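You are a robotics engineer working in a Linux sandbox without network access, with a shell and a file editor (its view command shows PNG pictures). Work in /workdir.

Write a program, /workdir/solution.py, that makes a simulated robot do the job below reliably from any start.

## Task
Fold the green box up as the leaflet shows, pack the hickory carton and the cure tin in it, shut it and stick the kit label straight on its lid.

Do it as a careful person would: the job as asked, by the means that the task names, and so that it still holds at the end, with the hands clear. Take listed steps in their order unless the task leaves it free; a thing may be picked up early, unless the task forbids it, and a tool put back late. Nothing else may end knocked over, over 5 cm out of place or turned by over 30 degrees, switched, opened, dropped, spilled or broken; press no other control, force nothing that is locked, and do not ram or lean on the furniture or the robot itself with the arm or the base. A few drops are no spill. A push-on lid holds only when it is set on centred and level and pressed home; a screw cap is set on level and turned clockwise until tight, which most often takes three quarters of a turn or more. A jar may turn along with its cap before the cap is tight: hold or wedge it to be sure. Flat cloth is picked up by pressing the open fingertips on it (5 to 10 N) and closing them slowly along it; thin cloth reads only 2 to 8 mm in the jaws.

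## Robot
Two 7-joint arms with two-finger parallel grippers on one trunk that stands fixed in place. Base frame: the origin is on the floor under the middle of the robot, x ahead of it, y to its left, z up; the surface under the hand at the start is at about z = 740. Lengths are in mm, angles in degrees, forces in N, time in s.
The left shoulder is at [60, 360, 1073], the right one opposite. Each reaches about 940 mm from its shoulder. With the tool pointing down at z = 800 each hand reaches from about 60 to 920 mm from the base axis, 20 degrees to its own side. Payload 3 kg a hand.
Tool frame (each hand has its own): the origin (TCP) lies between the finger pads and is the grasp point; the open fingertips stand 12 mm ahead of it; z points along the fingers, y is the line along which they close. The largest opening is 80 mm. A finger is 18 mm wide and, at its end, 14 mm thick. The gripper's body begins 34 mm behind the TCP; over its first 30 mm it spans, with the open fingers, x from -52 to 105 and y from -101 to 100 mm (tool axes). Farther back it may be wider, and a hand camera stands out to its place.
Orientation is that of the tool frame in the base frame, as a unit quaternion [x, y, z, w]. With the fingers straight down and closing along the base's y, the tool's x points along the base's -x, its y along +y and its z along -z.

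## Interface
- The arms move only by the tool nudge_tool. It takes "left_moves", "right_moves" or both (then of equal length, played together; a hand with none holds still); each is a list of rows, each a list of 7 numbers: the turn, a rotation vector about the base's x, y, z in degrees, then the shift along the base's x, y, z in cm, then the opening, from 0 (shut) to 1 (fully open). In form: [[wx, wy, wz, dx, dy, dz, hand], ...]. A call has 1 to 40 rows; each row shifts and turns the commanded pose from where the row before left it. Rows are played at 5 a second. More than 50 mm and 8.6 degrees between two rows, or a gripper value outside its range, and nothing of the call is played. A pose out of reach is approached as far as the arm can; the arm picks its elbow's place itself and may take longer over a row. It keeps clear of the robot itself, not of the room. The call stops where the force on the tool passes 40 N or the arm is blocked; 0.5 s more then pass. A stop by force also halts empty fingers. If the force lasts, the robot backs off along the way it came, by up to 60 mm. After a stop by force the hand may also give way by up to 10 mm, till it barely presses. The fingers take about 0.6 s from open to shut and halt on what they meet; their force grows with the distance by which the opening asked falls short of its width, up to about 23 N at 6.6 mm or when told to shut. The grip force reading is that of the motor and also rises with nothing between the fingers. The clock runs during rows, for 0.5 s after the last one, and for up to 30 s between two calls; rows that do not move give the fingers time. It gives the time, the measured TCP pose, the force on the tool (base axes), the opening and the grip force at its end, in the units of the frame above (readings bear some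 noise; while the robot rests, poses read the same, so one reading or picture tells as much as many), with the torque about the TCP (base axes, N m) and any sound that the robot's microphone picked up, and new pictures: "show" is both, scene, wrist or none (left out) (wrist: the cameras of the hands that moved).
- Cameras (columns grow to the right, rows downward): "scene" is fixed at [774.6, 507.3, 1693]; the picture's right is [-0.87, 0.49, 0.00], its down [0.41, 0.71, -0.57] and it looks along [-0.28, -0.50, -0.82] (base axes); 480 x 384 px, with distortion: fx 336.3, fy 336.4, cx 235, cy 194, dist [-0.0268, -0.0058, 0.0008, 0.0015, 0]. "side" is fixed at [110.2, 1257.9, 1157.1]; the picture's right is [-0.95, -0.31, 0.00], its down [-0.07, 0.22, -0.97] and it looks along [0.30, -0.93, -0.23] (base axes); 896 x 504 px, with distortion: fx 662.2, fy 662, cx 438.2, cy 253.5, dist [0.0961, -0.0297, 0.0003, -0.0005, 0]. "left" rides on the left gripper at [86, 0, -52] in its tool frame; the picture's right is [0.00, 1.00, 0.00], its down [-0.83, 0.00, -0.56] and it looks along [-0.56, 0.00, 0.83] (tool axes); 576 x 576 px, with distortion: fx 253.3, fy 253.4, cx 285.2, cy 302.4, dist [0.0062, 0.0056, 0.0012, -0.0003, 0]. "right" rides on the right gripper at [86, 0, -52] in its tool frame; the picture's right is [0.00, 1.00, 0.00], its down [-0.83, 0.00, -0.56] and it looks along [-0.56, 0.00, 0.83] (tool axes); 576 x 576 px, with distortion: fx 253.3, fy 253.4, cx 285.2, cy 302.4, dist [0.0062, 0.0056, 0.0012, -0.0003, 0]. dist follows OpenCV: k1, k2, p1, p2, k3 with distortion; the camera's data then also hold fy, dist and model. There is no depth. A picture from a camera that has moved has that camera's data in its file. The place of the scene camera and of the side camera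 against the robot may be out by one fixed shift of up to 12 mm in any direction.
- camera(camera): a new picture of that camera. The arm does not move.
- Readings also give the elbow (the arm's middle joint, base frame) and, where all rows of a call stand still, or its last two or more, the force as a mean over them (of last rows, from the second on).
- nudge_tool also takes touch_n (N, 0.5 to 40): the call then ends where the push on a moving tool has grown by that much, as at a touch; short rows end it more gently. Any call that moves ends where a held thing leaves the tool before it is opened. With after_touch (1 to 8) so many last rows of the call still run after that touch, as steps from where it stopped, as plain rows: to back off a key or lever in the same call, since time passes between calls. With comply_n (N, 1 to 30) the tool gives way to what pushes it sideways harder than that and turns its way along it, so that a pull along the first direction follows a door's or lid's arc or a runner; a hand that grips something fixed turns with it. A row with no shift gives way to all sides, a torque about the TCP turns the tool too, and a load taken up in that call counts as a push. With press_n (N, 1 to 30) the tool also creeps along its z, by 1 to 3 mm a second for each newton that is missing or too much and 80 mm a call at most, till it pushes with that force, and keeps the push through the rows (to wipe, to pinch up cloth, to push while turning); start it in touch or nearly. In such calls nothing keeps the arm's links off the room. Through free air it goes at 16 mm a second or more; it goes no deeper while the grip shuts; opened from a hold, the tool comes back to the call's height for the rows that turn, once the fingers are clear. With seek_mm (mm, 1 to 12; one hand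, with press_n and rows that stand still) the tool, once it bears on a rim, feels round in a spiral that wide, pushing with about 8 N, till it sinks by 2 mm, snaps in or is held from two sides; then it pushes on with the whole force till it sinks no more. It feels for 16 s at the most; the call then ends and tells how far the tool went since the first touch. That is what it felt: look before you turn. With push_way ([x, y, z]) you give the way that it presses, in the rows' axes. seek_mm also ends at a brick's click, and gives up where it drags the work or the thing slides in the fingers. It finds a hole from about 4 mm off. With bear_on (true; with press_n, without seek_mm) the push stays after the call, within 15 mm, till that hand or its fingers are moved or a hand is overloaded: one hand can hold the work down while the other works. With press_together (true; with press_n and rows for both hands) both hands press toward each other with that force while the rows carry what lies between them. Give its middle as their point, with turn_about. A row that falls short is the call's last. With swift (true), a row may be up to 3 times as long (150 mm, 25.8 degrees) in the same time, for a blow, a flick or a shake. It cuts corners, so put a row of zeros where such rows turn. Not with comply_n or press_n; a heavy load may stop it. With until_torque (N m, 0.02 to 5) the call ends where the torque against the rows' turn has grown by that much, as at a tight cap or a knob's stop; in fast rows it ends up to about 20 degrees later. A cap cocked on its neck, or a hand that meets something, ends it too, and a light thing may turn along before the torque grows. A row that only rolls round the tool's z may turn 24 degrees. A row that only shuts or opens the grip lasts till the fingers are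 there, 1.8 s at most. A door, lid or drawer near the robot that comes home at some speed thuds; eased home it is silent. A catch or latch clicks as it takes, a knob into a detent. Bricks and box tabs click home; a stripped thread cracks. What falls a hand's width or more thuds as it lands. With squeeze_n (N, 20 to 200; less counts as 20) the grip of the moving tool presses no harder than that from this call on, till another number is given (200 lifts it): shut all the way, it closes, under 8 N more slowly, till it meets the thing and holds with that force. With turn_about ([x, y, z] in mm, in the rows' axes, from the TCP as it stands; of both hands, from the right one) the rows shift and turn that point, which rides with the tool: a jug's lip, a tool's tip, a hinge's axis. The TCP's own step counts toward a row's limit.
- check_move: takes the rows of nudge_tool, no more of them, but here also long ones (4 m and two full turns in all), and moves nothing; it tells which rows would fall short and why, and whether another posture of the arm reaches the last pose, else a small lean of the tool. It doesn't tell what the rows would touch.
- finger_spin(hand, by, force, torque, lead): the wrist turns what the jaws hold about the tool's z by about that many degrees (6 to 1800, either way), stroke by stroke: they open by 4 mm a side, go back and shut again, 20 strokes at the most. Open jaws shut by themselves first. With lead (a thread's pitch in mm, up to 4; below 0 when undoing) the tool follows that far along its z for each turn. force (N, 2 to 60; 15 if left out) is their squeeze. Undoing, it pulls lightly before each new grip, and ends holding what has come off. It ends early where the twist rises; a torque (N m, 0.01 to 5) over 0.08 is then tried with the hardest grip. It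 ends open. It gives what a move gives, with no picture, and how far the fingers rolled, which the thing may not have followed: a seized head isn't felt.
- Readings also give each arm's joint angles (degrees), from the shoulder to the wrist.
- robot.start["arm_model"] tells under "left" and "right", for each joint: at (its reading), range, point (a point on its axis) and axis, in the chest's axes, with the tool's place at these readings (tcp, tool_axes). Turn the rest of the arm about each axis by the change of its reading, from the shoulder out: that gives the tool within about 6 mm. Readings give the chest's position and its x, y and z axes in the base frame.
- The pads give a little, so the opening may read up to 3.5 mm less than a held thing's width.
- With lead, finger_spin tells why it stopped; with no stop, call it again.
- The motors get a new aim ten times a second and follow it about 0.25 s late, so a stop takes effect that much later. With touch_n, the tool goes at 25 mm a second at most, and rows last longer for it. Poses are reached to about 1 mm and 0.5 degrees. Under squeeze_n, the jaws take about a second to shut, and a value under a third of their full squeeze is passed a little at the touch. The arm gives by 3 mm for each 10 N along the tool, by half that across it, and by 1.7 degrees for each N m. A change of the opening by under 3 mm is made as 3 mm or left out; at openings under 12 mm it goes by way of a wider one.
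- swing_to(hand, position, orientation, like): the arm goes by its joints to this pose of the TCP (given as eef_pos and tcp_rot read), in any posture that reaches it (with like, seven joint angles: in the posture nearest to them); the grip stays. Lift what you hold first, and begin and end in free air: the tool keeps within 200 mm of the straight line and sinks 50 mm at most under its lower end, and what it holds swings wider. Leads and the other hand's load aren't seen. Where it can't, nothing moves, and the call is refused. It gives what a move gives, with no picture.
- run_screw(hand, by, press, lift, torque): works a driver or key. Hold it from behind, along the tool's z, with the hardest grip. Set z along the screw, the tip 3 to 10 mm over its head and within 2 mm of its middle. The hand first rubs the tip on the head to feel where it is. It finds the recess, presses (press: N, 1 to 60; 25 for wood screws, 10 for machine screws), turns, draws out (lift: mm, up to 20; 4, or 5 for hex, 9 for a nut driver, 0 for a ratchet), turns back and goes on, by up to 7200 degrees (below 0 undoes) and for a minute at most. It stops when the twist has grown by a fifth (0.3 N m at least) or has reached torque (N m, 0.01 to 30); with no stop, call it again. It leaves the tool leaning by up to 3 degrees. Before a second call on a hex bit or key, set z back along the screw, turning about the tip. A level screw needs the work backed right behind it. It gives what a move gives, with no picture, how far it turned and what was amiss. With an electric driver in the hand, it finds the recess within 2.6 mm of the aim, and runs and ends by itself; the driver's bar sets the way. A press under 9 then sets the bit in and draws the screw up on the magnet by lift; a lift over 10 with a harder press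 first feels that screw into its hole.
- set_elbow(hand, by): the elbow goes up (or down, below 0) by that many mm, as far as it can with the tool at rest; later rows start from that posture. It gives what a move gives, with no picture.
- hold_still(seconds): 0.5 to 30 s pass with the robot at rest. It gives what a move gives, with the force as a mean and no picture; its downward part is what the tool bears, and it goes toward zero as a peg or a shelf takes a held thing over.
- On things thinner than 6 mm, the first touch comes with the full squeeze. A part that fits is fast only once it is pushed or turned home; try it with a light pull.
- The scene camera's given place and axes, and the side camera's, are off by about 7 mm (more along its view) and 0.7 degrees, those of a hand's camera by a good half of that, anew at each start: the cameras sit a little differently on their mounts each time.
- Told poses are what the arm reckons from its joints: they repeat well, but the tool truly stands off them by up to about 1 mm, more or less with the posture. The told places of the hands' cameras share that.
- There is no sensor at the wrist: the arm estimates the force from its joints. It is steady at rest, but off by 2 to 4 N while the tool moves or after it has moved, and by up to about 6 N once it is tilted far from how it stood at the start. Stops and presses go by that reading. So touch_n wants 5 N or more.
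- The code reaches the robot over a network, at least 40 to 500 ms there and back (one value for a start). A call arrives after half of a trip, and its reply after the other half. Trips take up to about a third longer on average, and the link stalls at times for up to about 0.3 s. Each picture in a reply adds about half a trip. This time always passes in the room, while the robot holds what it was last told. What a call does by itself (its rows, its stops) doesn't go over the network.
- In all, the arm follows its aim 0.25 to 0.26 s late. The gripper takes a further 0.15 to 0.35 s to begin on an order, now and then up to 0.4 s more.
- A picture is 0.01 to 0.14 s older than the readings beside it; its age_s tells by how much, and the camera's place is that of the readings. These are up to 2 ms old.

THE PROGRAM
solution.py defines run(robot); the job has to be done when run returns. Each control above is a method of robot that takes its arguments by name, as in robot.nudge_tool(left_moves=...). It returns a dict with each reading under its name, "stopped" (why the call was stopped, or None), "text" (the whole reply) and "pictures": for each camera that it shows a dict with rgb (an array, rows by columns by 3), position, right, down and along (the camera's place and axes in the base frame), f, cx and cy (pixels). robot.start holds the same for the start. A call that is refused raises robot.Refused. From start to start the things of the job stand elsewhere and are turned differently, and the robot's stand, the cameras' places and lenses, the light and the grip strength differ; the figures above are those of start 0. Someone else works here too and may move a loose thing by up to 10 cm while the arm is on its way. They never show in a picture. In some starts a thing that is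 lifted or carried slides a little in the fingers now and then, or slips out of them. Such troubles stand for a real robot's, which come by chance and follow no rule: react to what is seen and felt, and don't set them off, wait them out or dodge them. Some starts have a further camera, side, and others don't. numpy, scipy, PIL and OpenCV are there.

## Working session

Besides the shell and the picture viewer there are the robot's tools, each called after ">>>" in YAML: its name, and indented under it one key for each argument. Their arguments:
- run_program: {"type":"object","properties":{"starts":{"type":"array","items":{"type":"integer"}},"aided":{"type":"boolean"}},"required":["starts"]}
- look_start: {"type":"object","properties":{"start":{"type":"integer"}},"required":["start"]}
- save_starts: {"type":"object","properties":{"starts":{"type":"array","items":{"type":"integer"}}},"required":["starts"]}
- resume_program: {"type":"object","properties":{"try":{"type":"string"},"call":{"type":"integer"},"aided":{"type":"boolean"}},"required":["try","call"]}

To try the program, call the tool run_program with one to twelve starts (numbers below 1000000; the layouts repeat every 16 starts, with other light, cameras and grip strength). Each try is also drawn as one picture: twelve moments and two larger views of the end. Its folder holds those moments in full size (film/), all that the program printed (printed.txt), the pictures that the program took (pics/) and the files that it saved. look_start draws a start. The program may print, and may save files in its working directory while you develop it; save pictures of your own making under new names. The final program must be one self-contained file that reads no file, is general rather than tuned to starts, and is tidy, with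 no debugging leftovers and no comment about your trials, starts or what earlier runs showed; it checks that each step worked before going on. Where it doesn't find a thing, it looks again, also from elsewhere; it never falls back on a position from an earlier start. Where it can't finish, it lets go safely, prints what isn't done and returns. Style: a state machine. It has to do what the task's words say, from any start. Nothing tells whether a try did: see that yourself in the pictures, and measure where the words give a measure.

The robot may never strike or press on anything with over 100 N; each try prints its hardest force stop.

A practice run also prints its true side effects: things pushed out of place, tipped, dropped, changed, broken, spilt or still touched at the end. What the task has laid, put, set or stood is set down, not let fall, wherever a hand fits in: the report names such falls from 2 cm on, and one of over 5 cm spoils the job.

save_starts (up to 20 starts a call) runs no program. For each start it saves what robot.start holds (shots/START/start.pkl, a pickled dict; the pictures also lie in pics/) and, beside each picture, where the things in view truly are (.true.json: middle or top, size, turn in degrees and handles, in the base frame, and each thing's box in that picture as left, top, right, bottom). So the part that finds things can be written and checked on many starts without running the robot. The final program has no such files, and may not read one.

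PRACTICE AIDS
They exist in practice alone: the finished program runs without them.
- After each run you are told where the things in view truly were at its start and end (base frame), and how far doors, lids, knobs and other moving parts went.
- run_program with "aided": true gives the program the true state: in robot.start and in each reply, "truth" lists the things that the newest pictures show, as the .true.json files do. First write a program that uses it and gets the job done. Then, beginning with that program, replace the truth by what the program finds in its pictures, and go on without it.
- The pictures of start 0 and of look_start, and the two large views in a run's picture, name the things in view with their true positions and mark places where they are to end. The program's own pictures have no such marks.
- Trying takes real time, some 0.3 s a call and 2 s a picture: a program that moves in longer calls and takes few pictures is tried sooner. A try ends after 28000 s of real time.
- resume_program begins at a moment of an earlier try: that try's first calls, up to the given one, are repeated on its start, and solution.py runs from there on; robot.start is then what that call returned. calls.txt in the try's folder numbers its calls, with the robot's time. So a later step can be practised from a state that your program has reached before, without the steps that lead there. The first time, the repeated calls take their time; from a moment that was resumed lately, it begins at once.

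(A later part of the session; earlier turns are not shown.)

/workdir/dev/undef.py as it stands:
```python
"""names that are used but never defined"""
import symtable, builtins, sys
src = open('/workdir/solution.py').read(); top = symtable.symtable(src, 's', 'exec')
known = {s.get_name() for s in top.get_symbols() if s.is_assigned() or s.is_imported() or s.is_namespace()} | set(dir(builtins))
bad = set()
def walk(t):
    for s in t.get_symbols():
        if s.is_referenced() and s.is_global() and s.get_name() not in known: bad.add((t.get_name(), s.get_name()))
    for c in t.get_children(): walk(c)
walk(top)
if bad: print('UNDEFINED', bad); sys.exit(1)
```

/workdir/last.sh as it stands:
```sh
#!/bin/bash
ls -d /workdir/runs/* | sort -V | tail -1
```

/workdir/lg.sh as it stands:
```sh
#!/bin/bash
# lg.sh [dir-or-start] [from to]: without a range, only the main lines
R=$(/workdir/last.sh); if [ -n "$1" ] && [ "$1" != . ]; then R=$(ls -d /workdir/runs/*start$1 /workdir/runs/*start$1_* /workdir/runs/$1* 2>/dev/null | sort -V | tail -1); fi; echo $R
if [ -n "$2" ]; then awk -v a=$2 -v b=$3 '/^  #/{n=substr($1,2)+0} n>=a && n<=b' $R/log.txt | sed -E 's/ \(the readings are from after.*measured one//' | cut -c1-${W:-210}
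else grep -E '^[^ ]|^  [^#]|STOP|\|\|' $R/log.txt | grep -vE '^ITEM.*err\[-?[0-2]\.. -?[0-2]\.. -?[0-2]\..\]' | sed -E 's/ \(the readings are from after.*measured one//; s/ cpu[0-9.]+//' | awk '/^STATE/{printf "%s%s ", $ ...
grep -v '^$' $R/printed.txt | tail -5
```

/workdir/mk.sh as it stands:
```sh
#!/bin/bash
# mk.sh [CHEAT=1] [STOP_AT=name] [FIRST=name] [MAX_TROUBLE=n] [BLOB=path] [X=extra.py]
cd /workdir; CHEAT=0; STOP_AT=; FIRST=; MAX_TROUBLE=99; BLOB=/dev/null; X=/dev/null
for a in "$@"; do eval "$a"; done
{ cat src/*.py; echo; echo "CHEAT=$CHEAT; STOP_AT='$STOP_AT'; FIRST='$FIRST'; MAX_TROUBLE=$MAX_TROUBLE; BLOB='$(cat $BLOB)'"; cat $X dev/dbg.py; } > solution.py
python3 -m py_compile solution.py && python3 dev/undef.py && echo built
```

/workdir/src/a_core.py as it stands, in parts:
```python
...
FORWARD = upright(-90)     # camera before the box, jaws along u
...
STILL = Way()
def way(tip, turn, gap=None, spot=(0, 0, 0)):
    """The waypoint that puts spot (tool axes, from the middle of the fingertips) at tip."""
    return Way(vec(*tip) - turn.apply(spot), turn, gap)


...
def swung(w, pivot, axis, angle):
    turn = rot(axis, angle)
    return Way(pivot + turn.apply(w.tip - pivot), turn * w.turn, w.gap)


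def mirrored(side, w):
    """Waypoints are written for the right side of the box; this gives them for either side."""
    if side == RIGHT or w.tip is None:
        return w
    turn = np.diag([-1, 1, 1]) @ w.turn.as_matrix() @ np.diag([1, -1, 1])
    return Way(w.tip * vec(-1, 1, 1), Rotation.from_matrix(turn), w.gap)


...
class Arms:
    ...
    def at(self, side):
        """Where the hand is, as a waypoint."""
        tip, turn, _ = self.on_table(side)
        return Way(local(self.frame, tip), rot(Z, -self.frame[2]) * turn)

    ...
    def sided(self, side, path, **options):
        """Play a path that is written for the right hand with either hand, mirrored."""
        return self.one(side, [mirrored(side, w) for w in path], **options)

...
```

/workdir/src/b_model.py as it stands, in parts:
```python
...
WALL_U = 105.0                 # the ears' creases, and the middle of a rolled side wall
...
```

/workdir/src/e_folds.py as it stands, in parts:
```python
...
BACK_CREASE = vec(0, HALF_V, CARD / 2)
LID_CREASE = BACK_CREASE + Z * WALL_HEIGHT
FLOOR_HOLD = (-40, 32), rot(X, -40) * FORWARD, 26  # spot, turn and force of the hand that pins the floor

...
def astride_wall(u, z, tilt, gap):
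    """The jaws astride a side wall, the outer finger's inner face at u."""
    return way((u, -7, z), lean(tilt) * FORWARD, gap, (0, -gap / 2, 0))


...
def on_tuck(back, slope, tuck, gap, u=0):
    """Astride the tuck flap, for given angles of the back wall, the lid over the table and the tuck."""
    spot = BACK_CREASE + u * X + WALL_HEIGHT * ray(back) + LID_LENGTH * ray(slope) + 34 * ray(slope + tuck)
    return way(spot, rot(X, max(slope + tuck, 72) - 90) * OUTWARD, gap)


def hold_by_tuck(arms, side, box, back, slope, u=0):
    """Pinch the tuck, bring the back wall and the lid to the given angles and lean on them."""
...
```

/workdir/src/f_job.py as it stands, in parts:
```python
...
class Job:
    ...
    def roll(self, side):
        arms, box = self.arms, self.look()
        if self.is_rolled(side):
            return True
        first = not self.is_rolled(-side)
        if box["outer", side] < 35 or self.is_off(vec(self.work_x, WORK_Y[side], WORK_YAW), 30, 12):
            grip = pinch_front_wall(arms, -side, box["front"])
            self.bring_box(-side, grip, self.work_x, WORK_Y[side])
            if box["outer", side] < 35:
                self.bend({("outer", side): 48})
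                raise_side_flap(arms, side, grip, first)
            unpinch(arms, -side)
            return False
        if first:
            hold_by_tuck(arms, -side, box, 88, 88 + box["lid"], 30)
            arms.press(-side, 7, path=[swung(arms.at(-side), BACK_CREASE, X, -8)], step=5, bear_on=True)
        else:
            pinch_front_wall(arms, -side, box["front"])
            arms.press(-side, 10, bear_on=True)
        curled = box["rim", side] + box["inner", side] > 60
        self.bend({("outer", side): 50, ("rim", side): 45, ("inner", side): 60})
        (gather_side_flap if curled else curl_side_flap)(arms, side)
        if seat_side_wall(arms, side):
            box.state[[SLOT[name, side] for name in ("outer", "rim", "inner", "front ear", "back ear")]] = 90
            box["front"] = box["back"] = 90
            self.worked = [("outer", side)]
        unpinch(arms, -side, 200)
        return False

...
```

View /workdir/tmp/a.png

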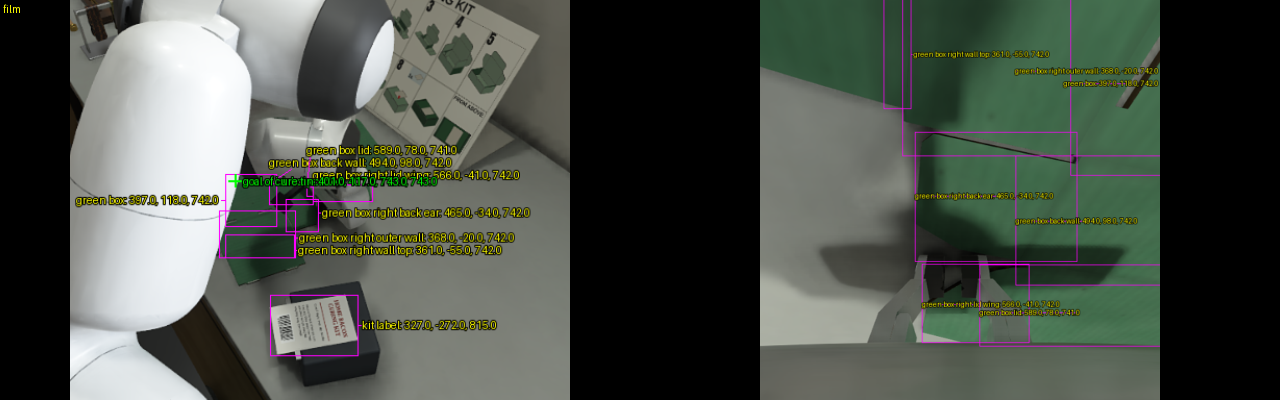

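```bash
cd /workdir; sed -i 's/BACK_CREASE, X, -8)\], step=5, bear_on/BACK_CREASE, X, 7)], step=5, bear_on/' src/f_job.py; cat > dev/x1.py <<'EOF'
def seat_side_wall(arms, side):
    def settled(z, gap):
        return way((WALL_U, -7, z), FORWARD, gap)
    for w in [astride_wall(112, 36, 6, 42), astride_wall(111, 33, 3, 33), astride_wall(110, 30, 0, 25), astride_wall(110, 28, 0, 19), settled(27, 0), settled(24, 0), settled(22, 0)]:
        arms.sided(side, [w, STILL], step=6, loaded=True)
    raise _End
EOF
./mk.sh CHEAT=1 MAX_TROUBLE=0 X=dev/x1.py BLOB=runs/090_start13/state131.bin
```

```text
built
```

>>> resume_program:
  try: "090_start13"
  call: 131
  aided: true

```text
start 13: the program ran to its end; ended at 399 s after 19 calls; force stops 0; side effects: ck box flap is still touched; picture: runs/091_start13/film.png
truly, at the start (base frame, mm): green box middle [557.0, 101.0, 741.0], turned -84.0 degrees; hickory carton middle [721.0, 413.0, 750.0], turned -80.0 degrees; green box inside top [561.0, 101.0, 743.0], turned -84.0 degrees; cure tin middle [501.0, 439.0, 750.0], turned 119.0 degrees; kit label middle [673.0, -256.0, 815.0], turned -63.0 degrees; green box right wall top middle [577.0, -75.0, 741.0], turned to 0.0 degrees (shut 90.0, open 0.0); green box right inner wall middle [581.0, -110.0, 741.0], turned to 0.0 degrees (shut 90.0, open 0.0); green box right outer wall middle [573.0, -40.0, 741.0], turned to 0.0 degrees (shut 90.0, open 0.0); green box right front ear middle [475.0, -44.0, 741.0], turned to -0.0 degrees (shut 90.0, open 0.0); green box right back ear middle [669.0, -23.0, 741.0], turned to 0.0 degrees (shut 90.0, open 0.0); label feeder middle [697.0, -245.0, 777.0], turned -63.0 degrees; green box front wall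 middle [459.0, 90.0, 741.0], turned to 0.0 degrees (shut 90.0, open 0.0); green box back wall middle [656.0, 111.0, 741.0], turned to -0.0 degrees (shut 90.0, open 0.0); green box left inner wall middle [534.0, 311.0, 741.0], turned to 0.0 degrees (shut 90.0, open 0.0); green box right lid wing middle [767.0, 2.0, 741.0], turned to 0.0 degrees (shut 90.0, open 0.0); green box left wall top middle [538.0, 276.0, 741.0], turned to 0.0 degrees (shut 90.0, open 0.0)
truly, at the end (base frame, mm): green box middle [482.0, 339.0, 793.0], turned -84.0 degrees; hickory carton middle [725.0, 417.0, 750.0], turned 0.0 degrees; green box inside top [486.0, 338.0, 795.0], turned -84.0 degrees; cure tin middle [499.0, 523.0, 750.0], turned 180.0 degrees; kit label middle [673.0, -256.0, 815.0], turned -63.0 degrees; green box tuck flap middle [521.0, 237.0, 985.0], turned to -0.4 degrees (shut 90.0, open 0.0); green box right inner wall middle [501.0, 145.0, 764.0], turned to 10.3 degrees (shut 90.0, open 0.0); green box right wall top middle [497.0, 176.0, 747.0], turned to 14.7 degrees (shut 90.0, open 0.0); green box lid middle [539.0, 283.0, 906.0], turned to 15.8 degrees (shut 90.0, open 0.0); green box right outer wall middle [494.0, 212.0, 744.0], turned to 33.1 degrees (shut 90.0, open 0.0); green box right lid wing middle [552.0, 176.0, 849.0], turned to -6.6 degrees (shut 90.0, open 0.0); green box right front ear middle [455.0, 225.0, 769.0], turned to 82.5 degrees (shut 90.0, open 0.0); green box right back ear middle [530.0, 232.0, 769.0], turned to 83.2 degrees (shut 90.0, open 0.0); green box left lid wing middle [529.0, 388.0, 965.0], turned to 0.5 degrees (shut 90.0, open 0.0); green box back wall middle [550.0, 330.0, 822.0], turned to 88.5 degrees (shut 90.0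, open 0.0); green box front wall middle [416.0, 317.0, 822.0], turned to 87.9 degrees (shut 90.0, open 0.0)
truly, parts that move: green box right wall top turns from 90 (shut) to 0 (open) degrees: 0 at the start, -0.1 to 35.9 on the way, 14.7 at the end; green box right inner wall turns from 90 (shut) to 0 (open) degrees: 0 at the start, 0 to 26.8 on the way, 10.3 at the end; green box right outer wall turns from 90 (shut) to 0 (open) degrees: 0 at the start, 0 to 88.4 on the way, 33.1 at the end; green box right front ear turns from 90 (shut) to 0 (open) degrees: -0 at the start, -59.2 to 159.5 on the way, 82.5 at the end; green box right back ear turns from 90 (shut) to 0 (open) degrees: 0 at the start, -2.1 to 156.5 on the way, 83.2 at the end; green box front wall turns from 90 (shut) to 0 (open) degrees: 0 at the start, 0 to 156.6 on the way, 87.9 at the end; green box back wall turns from 90 (shut) to 0 (open) degrees: -0 at the start, -0 to 92 on the way, 88.5 at the end; green box left inner wall turns from 90 (shut) to 0 (open) degrees: 0 at the start, 0 to 0 on the way, -0 at the end
```

```bash
cd /workdir; W=170 ./lg.sh 13 138 154 | sed -E 's/ t=[0-9]+//'
```

```text
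/workdir/runs/091_start13
  #138 hold_by_tuck:1228 | l[-30.4 51.2 228.2] F[1 2 6] g2.8 ## F=90 B=83 lid=12 Lfe=83 Lbe=74 Rfe=86 Rbe=81 box[-1 -8] y0
  #139 roll:1598 | l[-30.3 23.9 225.4] F[-0 -2 7] g2.8 ## F=90 B=88 lid=15 Lfe=83 Lbe=74 Rfe=86 Rbe=83 box[-1 -9] y0
  #140 curl_side_flap:1180 | r[241.5 -5.7 52.9] F[5 -3 4] g40.6 ## B=87 lid=17 Lbe=74 RO=39 Rfe=86 Rbe=82 box[-3 -8] y0
  #141 curl_side_flap:1181 | r[150.5 -6.0 102.0] F[20 -1 -4] g37.6 ## F=88 B=92 lid=23 tk=-8 RO=67 RT=4 RI=4 Rfe=88 Rw=-18 box[-41 15] y-10 tilt7
  #142 curl_side_flap:1182 | r[98.7 -5.3 69.8] F[4 2 3] g40.8 ## F=88 B=91 lid=15 tk=-3 RO=61 RT=8 RI=8 Rfe=87 Rbe=88 Rw=-8 box[-124 3] y-2 tilt25
  #143 curl_side_flap:1183 | r[92.2 -6.1 50.1] F[5 0 2] g40.8 ## F=88 B=89 lid=15 RO=42 RT=24 RI=21 Rfe=84 Rbe=86 Rw=-7 box[-137 -15] y4 tilt29
  #144 seat_side_wall:1773 | r[92.0 -6.1 39.7] F[3 1 2] g41.0 ## F=88 B=89 lid=15 RO=29 RT=36 RI=27 Rfe=83 Rbe=83 Rw=-7 box[-137 -15] y4 tilt29
  #145 seat_side_wall:1773 | r[95.5 -5.7 35.9] F[2 1 4] g32.0 ## F=88 B=89 lid=15 RO=29 RT=30 RI=23 Rfe=82 Rbe=83 Rw=-7 box[-138 -15] y4 tilt29
  #146 seat_side_wall:1773 | r[99.0 -5.8 31.7] F[5 2 3] g23.8 ## F=88 B=89 lid=16 RO=30 RT=26 RI=20 Rfe=82 Rbe=83 Rw=-7 box[-138 -15] y4 tilt29
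  #147 seat_side_wall:1773 | r[101.5 -6.5 28.1] F[1 3 1] g18.4 ## F=88 B=89 lid=16 RO=31 RT=22 RI=15 Rfe=82 Rbe=83 Rw=-7 box[-138 -15] y4 tilt29
  #148 seat_side_wall:1773 | r[105.2 -7.0 26.7] F[-1 1 0] g0.0 ## F=88 B=88 lid=16 RO=33 RT=15 RI=10 Rfe=82 Rbe=83 Rw=-7 box[-135 -17] y5 tilt29
  #149 seat_side_wall:1773 | r[105.4 -6.8 24.0] F[-1 0 -0] g0.0 ## F=88 B=88 lid=16 RO=33 RT=15 RI=10 Rfe=82 Rbe=83 Rw=-7 box[-135 -17] y6 tilt29
  #150 seat_side_wall:1773 | r[105.4 -7.3 22.2] F[-1 -0 0] g0.0 ## F=88 B=88 lid=16 RO=33 RT=15 RI=10 Rfe=82 Rbe=83 Rw=-7 box[-135 -17] y6 tilt29
END
FINISHED #150
```

```bash
cd /workdir; python3 - <<'EOF'
p='src/e_folds.py'; s=open(p).read()
s=s.replace("way((u, -7, z)","way((u, ROLL_V, z)").replace("way((WALL_U, -7, z)","way((WALL_U, ROLL_V, z)")
s=s.replace("FLOOR_HOLD = (","ROLL_V = -28.0  # where a side wall is rolled, clear of the upright lid\nFLOOR_HOLD = (")
open(p,'w').write(s)
p='src/f_job.py'; s=open(p).read()
s=s.replace("""hold_by_tuck(arms, -side, box, 88, 88 + box["lid"], 30)""","""hold_by_tuck(arms, -side, box, 72, 86, 30)""")
s=s.replace("path=[swung(arms.at(-side), BACK_CREASE, X, 7)], step=5,","path=[on_tuck(87, 101, 0, 0, side * -30)], step=8,")
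open(p,'w').write(s)
EOF
sed -i 's/way((WALL_U, -7, z)/way((WALL_U, ROLL_V, z)/' dev/x1.py; grep -n "on_tuck(87" src/f_job.py; python3 - <<'EOF'
p='/workdir/src/f_job.py'; s=open(p).read()
s=s.replace("path=[on_tuck(87, 101, 0, 0, side * -30)]","path=[mirrored(-side, on_tuck(87, 101, 0, 0, 30))]")
open(p,'w').write(s)
EOF
./mk.sh CHEAT=1 MAX_TROUBLE=0 X=dev/x1.py BLOB=runs/090_start13/state131.bin
```

```text
253:            arms.press(-side, 7, path=[on_tuck(87, 101, 0, 0, side * -30)], step=8, bear_on=True)
built
```

```bash
cd /workdir; ls; wc -l src/*.py; cat dev/x1.py; cat mk.sh; cat lg.sh
```

```text
__pycache__
dev
last.sh
lg.sh
mk.sh
pics
runs
shots
solution.py
src
start0
tmp
  217 src/a_core.py
  205 src/b_model.py
  404 src/c_vision.py
  135 src/d_plan.py
  385 src/e_folds.py
  421 src/f_job.py
 1767 total
def seat_side_wall(arms, side):
    def settled(z, gap):
        return way((WALL_U, ROLL_V, z), FORWARD, gap)
    for w in [astride_wall(112, 36, 6, 42), astride_wall(111, 33, 3, 33), astride_wall(110, 30, 0, 25), astride_wall(110, 28, 0, 19), settled(27, 0), settled(24, 0), settled(22, 0)]:
        arms.sided(side, [w, STILL], step=6, loaded=True)
    raise _End
#!/bin/bash
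# mk.sh [CHEAT=1] [STOP_AT=name] [FIRST=name] [MAX_TROUBLE=n] [BLOB=path] [X=extra.py]
cd /workdir; CHEAT=0; STOP_AT=; FIRST=; MAX_TROUBLE=99; BLOB=/dev/null; X=/dev/null
for a in "$@"; do eval "$a"; done
{ cat src/*.py; echo; echo "CHEAT=$CHEAT; STOP_AT='$STOP_AT'; FIRST='$FIRST'; MAX_TROUBLE=$MAX_TROUBLE; BLOB='$(cat $BLOB)'"; cat $X dev/dbg.py; } > solution.py
python3 -m py_compile solution.py && python3 dev/undef.py && echo built
#!/bin/bash
# lg.sh [dir-or-start] [from to]: without a range, only the main lines
R=$(/workdir/last.sh); if [ -n "$1" ] && [ "$1" != . ]; then R=$(ls -d /workdir/runs/*start$1 /workdir/runs/*start$1_* /workdir/runs/$1* 2>/dev/null | sort -V | tail -1); fi; echo $R
if [ -n "$2" ]; then awk -v a=$2 -v b=$3 '/^  #/{n=substr($1,2)+0} n>=a && n<=b' $R/log.txt | sed -E 's/ \(the readings are from after.*measured one//' | cut -c1-${W:-210}
else grep -E '^[^ ]|^  [^#]|STOP|\|\|' $R/log.txt | grep -vE '^ITEM.*err\[-?[0-2]\.. -?[0-2]\.. -?[0-2]\..\]' | sed -E 's/ \(the readings are from after.*measured one//; s/ cpu[0-9.]+//' | awk '/^STATE/{printf "%s%s ", $2, $3; next} {print}' | cut -c1-${W:-210}; fi
grep -v '^$' $R/printed.txt | tail -5
```

```bash
cd /workdir; cat src/a_core.py src/b_model.py
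```

```text
"""Fold a roll-end mailer box, pack it, shut it and label it with two arms.

Lengths are in mm and angles in degrees. Heights count from the table top. The box frame has its
origin in the middle of the floor, u to the right, v toward the lid and z up.
"""
from collections import Counter, namedtuple
from itertools import product

import cv2
import numpy as np
from scipy import ndimage
from scipy.spatial.transform import Rotation

TABLE_Z = 740.0
LEFT, RIGHT = -1, 1
SIDES = (LEFT, RIGHT)
HAND = {LEFT: "left", RIGHT: "right"}
X, Y, Z = np.eye(3)


class Trouble(Exception):
    """A step did not go as planned; it may be tried again."""


# ---------------------------------------------------------------- geometry

def vec(*values):
    return np.array(values, float)


def sin(angle):
    return np.sin(np.radians(angle))


def cos(angle):
    return np.cos(np.radians(angle))


def wrap(angle, period=360):
    return (angle + period / 2) % period - period / 2


def unit(v):
    return v / np.maximum(np.linalg.norm(v, axis=-1, keepdims=True), 1e-9)


def rot(axis, angle):
    return Rotation.from_rotvec(axis * angle, degrees=True)


def placed(pose, points):
    """Points of the frame pose = (x, y, yaw) in table coordinates."""
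    return rot(Z, pose[2]).apply(points) + vec(pose[0], pose[1], 0)


def local(pose, points):
    """Table points in the frame pose = (x, y, yaw)."""
    return rot(Z, -pose[2]).apply(points - vec(pose[0], pose[1], 0))


def upright(heading):
    """Fingers straight down, the hand camera standing out toward heading (0 is +x or +u)."""
    return rot(Z, heading) * rot(X, 180)


TABLE = vec(0, 0, 0)
OUTWARD = upright(0)       # right hand: camera away from the box, jaws along v
FORWARD = upright(-90)     # camera before the box, jaws along u

# A waypoint: the middle of the fingertips, the tool's turn and the jaw gap. None keeps the last.
Way = namedtuple("Way", "tip turn gap", defaults=(None, None, None))
STILL = Way()


def way(tip, turn, gap=None, spot=(0, 0, 0)):
    """The waypoint that puts spot (tool axes, from the middle of the fingertips) at tip."""
    return Way(vec(*tip) - turn.apply(spot), turn, gap)


def jaws(gap):
    return Way(gap=gap)


def moved(w, *shift):
    return w._replace(tip=w.tip + vec(*shift))


def drawn_back(w, distance):
    return w._replace(tip=w.tip - w.turn.apply(Z) * distance)


def swung(w, pivot, axis, angle):
    turn = rot(axis, angle)
    return Way(pivot + turn.apply(w.tip - pivot), turn * w.turn, w.gap)


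def mirrored(side, w):
    """Waypoints are written for the right side of the box; this gives them for either side."""
    if side == RIGHT or w.tip is None:
        return w
    turn = np.diag([-1, 1, 1]) @ w.turn.as_matrix() @ np.diag([1, -1, 1])
    return Way(w.tip * vec(-1, 1, 1), Rotation.from_matrix(turn), w.gap)


# ---------------------------------------------------------------- arms

class Arms:
    """Both arms, moved through waypoints that are given in self.frame."""

    TIP = 12.0  # the fingertips stand this far ahead of the tool's origin
    UPPER_ARM_ROLL = 28.0

    def __init__(self, robot):
        self.robot = robot
        self.reading = robot.start
        self.frame = TABLE
        self.asked_gap = {side: min(80.0, self.gap(side)) for side in SIDES}
        self.aim = dict.fromkeys(SIDES)

    def gap(self, side):
        return self.reading[HAND[side] + "_finger_gap"]

    def force(self, side):
        return rot(Z, -self.frame[2]).apply(self.reading[HAND[side] + "_force"])

    def on_table(self, side):
        turn = Rotation.from_quat(self.reading[HAND[side] + "_tcp_rot"])
        tip = vec(*self.reading[HAND[side] + "_eef_pos"]) + turn.apply(Z) * self.TIP - Z * TABLE_Z
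        return Way(tip, turn, self.gap(side))

    def at(self, side):
        """Where the hand is, as a waypoint."""
        tip, turn, _ = self.on_table(side)
        return Way(local(self.frame, tip), rot(Z, -self.frame[2]) * turn)

    def _rows(self, paths, step, angle, loaded):
        """Rows for each hand, and the waypoint in table coordinates at which each ends."""
        now = {}
        for side in paths:
            start = self.aim[side] if loaded and self.aim[side] else self.on_table(side)
            now[side] = start._replace(gap=self.asked_gap[side])
        rows = {side: [] for side in paths}
        for index in range(max(map(len, paths.values()))):
            legs, count = {}, 1
            for side, path in paths.items():
                w, old = path[min(index, len(path) - 1)], now[side]
                new = now[side] = Way(
                    old.tip if w.tip is None else placed(self.frame, w.tip),
                    old.turn if w.turn is None else rot(Z, self.frame[2]) * w.turn,
                    old.gap if w.gap is None else float(np.clip(w.gap, 0, 80)))
                shift = new.tip - old.tip - (new.turn.apply(Z) - old.turn.apply(Z)) * self.TIP
                twist = (new.turn * old.turn.inv()).as_rotvec(degrees=True)
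                legs[side] = np.r_[twist, shift / 10]
                count = max(count, int(np.ceil(max(np.linalg.norm(shift) / step,
                                                   np.linalg.norm(twist) / angle))))
            for side, leg in legs.items():
                rows[side] += [[*map(float, leg / count), now[side].gap / 80]] * count
        return rows, now

    def both(self, paths, step=30, angle=7, loaded=False, **options):
        """Play {side: waypoints} together. Gives True where the move ended at an asked touch.

        A loaded hand goes on from its last aim, not from where the load has pushed it.
        """
        rows, ends = self._rows(paths, step, angle, loaded)
        total = len(next(iter(rows.values())))
        self.aim.update(dict.fromkeys(paths))
        for first in range(0, total, 40):
            part = {HAND[side] + "_moves": r[first:first + 40] for side, r in rows.items()}
            extra = {k: v for k, v in options.items() if k != "show" or first + 40 >= total}
            try:
                self.reading = self.robot.nudge_tool(**part, **extra)
            except self.robot.Refused as refusal:
                raise Trouble(f"move refused: {refusal}") from refusal
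            for side in paths:
                self.asked_gap[side] = 80 * part[HAND[side] + "_moves"][-1][6]
            stopped = self.reading["stopped"]
            if stopped and "as much as was asked" in stopped:
                return True
            if stopped or "out of reach" in self.reading["text"]:
                raise Trouble(stopped or "out of reach")
        if "press_n" not in options:
            self.aim.update(ends)
        return False

    def one(self, side, path, **options):
        return self.both({side: path}, **options)

    def sided(self, side, path, **options):
        """Play a path that is written for the right hand with either hand, mirrored."""
        return self.one(side, [mirrored(side, w) for w in path], **options)

    def press(self, side, force, rows=4, path=(), **options):
        self.one(side, [*path] + [STILL] * rows, press_n=force, push_way=[0, 0, -1], **options)

    def spread_elbow(self, side):
        """From high over the table, go out to where the upper arm leans ahead, and turn the elbow outward."""
        hand = HAND[side]
        angles = vec(*self.reading[hand + "_joint angles"])
        change = self.UPPER_ARM_ROLL - angles[2]
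        if abs(change) > 12 or angles[1] < 3:
            x, y, z = self.reading[hand + "_eef_pos"]
            like = angles + vec(-change, 10 - angles[1], change, 0, 0, 0, 0)
            try:
                self.reading = self.robot.swing_to(hand=hand, position=[max(x, 620.0), y, z],
                                                   orientation=self.reading[hand + "_tcp_rot"], like=like.tolist())
            except self.robot.Refused:
                return
            self.aim[side] = None

    def can_reach(self, side, path):
        rows, _ = self._rows({side: path}, 1000, 90, False)
        try:
            reply = self.robot.check_move(**{HAND[side] + "_moves": rows[side]})
        except self.robot.Refused:
            return False
        return "every row is in reach" in reply["text"]


# ---------------------------------------------------------------- the box

CARD = 3.0
HALF_U, HALF_V = 108.2, 66.6   # the floor's creases
WALL_U = 105.0                 # the ears' creases, and the middle of a rolled side wall
WALL_HEIGHT = 65.0
LID_U, LID_LENGTH = 97.0, 129.4

# name: parent, a point on the crease, the way from the crease into the panel, outline when flat
MIDDLE_PANELS = {
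    "floor": (None, (0, 0), (0, 1), [(108.2, -66.6), (108.2, 66.6)]),
    "front": ("floor", (0, -66.6), (0, -1), [(105, -131.6), (105, -66.6)]),
    "back": ("floor", (0, 66.6), (0, 1), [(105, 66.6), (105, 131.6)]),
    "lid": ("back", (0, 131.6), (0, 1), [(97, 131.6), (97, 261)]),
    "tuck": ("lid", (0, 261), (0, 1), [(92, 261), (92, 303), (85, 314.5), (73, 319.8)]),
}
SIDE_PANELS = {
    "outer": ("floor", (108.2, 0), (1, 0), [(108.2, -67.5), (173.3, -67.5), (173.3, 67.5), (108.2, 67.5)]),
    "rim": ("outer", (173.3, 0), (1, 0), [(173.3, -63), (180.1, -63), (180.1, 63), (173.3, 63)]),
    "inner": ("rim", (180.1, 0), (1, 0), [(180.1, -63), (243, -60.4), (243, 60.4), (180.1, 63)]),
    "front ear": ("front", (105, 0), (1, 0), [(105, -129.3), (142, -126.6), (167, -113.5), (167, -70), (105, -70)]),
    "back ear": ("back", (105, 0), (1, 0), [(105, 70), (167, 70), (167, 113.5), (142, 126.6), (105, 129.3)]),
    "wing": ("lid", (97, 0), (1, 0), [(97, 133.5), (113, 139), (130, 153), (153, 189), (153, 235), (97, 254.7)]),
}


class Panel:
    """A convex piece of the blank, with points along its outline."""

    def __init__(self, parent, crease, outward, outline):
        self.parent = parent
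        self.pivot = vec(*crease, CARD / 2)
        self.axis = np.cross(vec(*outward, 0), Z)
        self.corners = np.array([(u, v, CARD / 2) for u, v in outline])
        self.rim, self.rim_out, self.normals = outline_points(self.corners)
        self.rim_along = np.cross(Z, self.rim_out)
        self.offsets = np.sum(self.normals * self.corners, axis=1)


def outline_points(corners, spacing=7):
    """Points along a level anticlockwise outline, their outward normals, and the sides' normals."""
    sides = np.roll(corners, -1, axis=0) - corners
    normals = unit(np.cross(sides, Z))
    points, outs = [], []
    for corner, side, normal in zip(corners, sides, normals):
        count = max(1, int(np.linalg.norm(side) / spacing))
        points += [corner + side * (k + 0.5) / count for k in range(count)]
        outs += [normal] * count
    return np.array(points), np.array(outs), normals


def build_panels():
    def flipped(outline):
        return [(-u, v) for u, v in reversed(outline)]

    panels = {name: Panel(parent, crease, outward, half + flipped(half))
              for name, (parent, crease, outward, half) in MIDDLE_PANELS.items()}
    for side in SIDES:
        for name, (parent, (u, v), _, outline) in SIDE_PANELS.items():
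            panels[name, side] = Panel(parent if parent in MIDDLE_PANELS else (parent, side), (side * u, v),
                                       (side, 0), outline if side == RIGHT else flipped(outline))
    return panels


PANELS = build_panels()
SLOT = {name: 3 + k for k, name in enumerate(list(PANELS)[1:])}
RIM_OWNER = np.concatenate([np.full(len(panel.rim), SLOT.get(name, 0)) for name, panel in PANELS.items()])
LARGE_CREASES = ["front", "back", "lid", "tuck", ("outer", LEFT), ("outer", RIGHT)]


def fold_matrix(axis, angle):
    cross = np.array([[0, -axis[2], axis[1]], [axis[2], 0, -axis[0]], [-axis[1], axis[0], 0]])
    return np.eye(3) + sin(angle) * cross + (1 - cos(angle)) * cross @ cross


class Box:
    """The box as a vector: x, y, yaw and the fold angle of each crease."""

    def __init__(self, state):
        self.state = np.array(state, float)

    @classmethod
    def flat(cls, pose):
        return cls(np.r_[pose, np.zeros(len(SLOT))])

    @property
    def pose(self):
        return self.state[:3]

    def __getitem__(self, crease):
        return self.state[SLOT[crease]]

    def __setitem__(self, crease, angle):
        self.state[SLOT[crease]] = angle

    def frames(self):
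        """For each panel, the turn and shift that take it from the flat blank to its place."""
        frames = {}
        for name, panel in PANELS.items():
            if panel.parent is None:
                frames[name] = fold_matrix(Z, self.state[2]), vec(*self.state[:2], 0)
            else:
                turn, shift = frames[panel.parent]
                fold = fold_matrix(panel.axis, self[name])
                frames[name] = turn @ fold, shift + turn @ (panel.pivot - fold @ panel.pivot)
        return frames

    @property
    def lid_slope(self):
        """The lid's angle over the table: 0 when flat behind the box, 180 when shut."""
        return self["back"] + self["lid"]

    def hulls(self):
        return [PANELS[name].corners @ turn.T + shift for name, (turn, shift) in self.frames().items()]

    def rims(self, eye):
        """Outline points of the faces that are turned to the eye, their normals and tangents."""
        points, outs, tangents = [], [], []
        for name, (turn, shift) in self.frames().items():
            panel = PANELS[name]
            facing = np.clip((eye - shift) @ turn[:, 2] / 20, -1, 1)
            points.append(panel.rim @ turn.T + shift + turn[:, 2] * facing * CARD / 2)
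            outs.append(panel.rim_out @ turn.T)
            tangents.append(panel.rim_along @ turn.T)
        return np.vstack(points), np.vstack(outs), np.vstack(tangents)

    def contrast(self, view, points, outs, tangents):
        """The image to search, the points with no card behind them, and those with card far behind."""
        distance = np.linalg.norm(points - view.eye, axis=1)
        across = unit(np.cross(points - view.eye, tangents))
        across *= (np.sign(np.sum(across * outs, axis=1)) * np.maximum(distance / 100, 4))[:, None]
        shows = self.depth(view.eye, unit(points - outs - view.eye)) > distance - 5
        beyond = self.depth(view.eye, unit(points + across - view.eye))
        return view.greenness, shows & np.isinf(beyond), shows & (beyond > distance + 10)

    def depth(self, eye, rays):
        """How far each ray goes before it meets the card."""
        nearest = np.full(len(rays), np.inf)
        for name, (turn, shift) in self.frames().items():
            panel = PANELS[name]
            origin, along = (eye - shift) @ turn, rays @ turn
            slope = np.where(np.abs(along[:, 2]) < 1e-6, 1e-6, along[:, 2])
            for face in (0, CARD):
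                reach = (face - origin[2]) / slope
                spots = origin + along * reach[:, None]
                inside = (spots @ panel.normals.T < panel.offsets + 1.3).all(axis=1)
                nearest = np.where(inside & (reach > 0), np.minimum(nearest, reach), nearest)
        return nearest


# ---------------------------------------------------------------- the other things

def block(xs, ys, zs):
    return np.array([(x, y, z) for x in xs for y in ys for z in zs], float)


def slab(length, width, bottom, top):
    return block((-length / 2, length / 2), (-width / 2, width / 2), (bottom, top))


def is_pink(view):
    red, green, blue = np.moveaxis(view.rgb, 2, 0)
    return (red - green > 4 + 0.07 * red) & (blue - green > -0.25 * (red - green)) & (green > 0.4 * red)


def is_orange(view):
    red, green, blue = np.moveaxis(view.rgb, 2, 0)
    return (red - blue > 6 + 0.3 * red) & (np.abs((red + blue) / 2 - green) < 0.25 * (red - blue))


Item = namedtuple("Item", "name size colour")
CARTON = Item("hickory carton", (110, 52, 21), is_orange)
TIN = Item("cure tin", (90, 54, 21), is_pink)
ITEMS = (CARTON, TIN)

# How an item lies: its pose, and its length, width and height that way up.
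Lie = namedtuple("Lie", "pose size")

LABEL_WIDTH, LABEL_LENGTH = 76.0, 114.0
FEEDER_HEIGHT = 75.0
FEEDER = block((-60, 60), (-33, 85), (0, FEEDER_HEIGHT))  # in the label's frame; the label juts out toward -y


class Label:
    """The label lying level: x, y, yaw and height. Its long side runs along its own y."""

    RIM, OUTS, _ = outline_points(block((-1, 1), (-1, 1), [0])[[0, 2, 3, 1]] * vec(LABEL_WIDTH, LABEL_LENGTH, 0) / 2, 4)

    def __init__(self, pose, height):
        self.state = np.r_[pose, height]

    @property
    def pose(self):
        return self.state[:3]

    def rims(self, _eye):
        outs = rot(Z, self.state[2]).apply(self.OUTS)
        return placed(self.pose, self.RIM) + Z * self.state[3], outs, np.cross(Z, outs)

    def contrast(self, view, points, outs, _tangents):
        beside = view.sample(view.light, view.project(points + 7 * outs)[None])[0]
        dark = beside < 0.6 * view.table_light
        return view.light, dark, np.zeros_like(dark)
```

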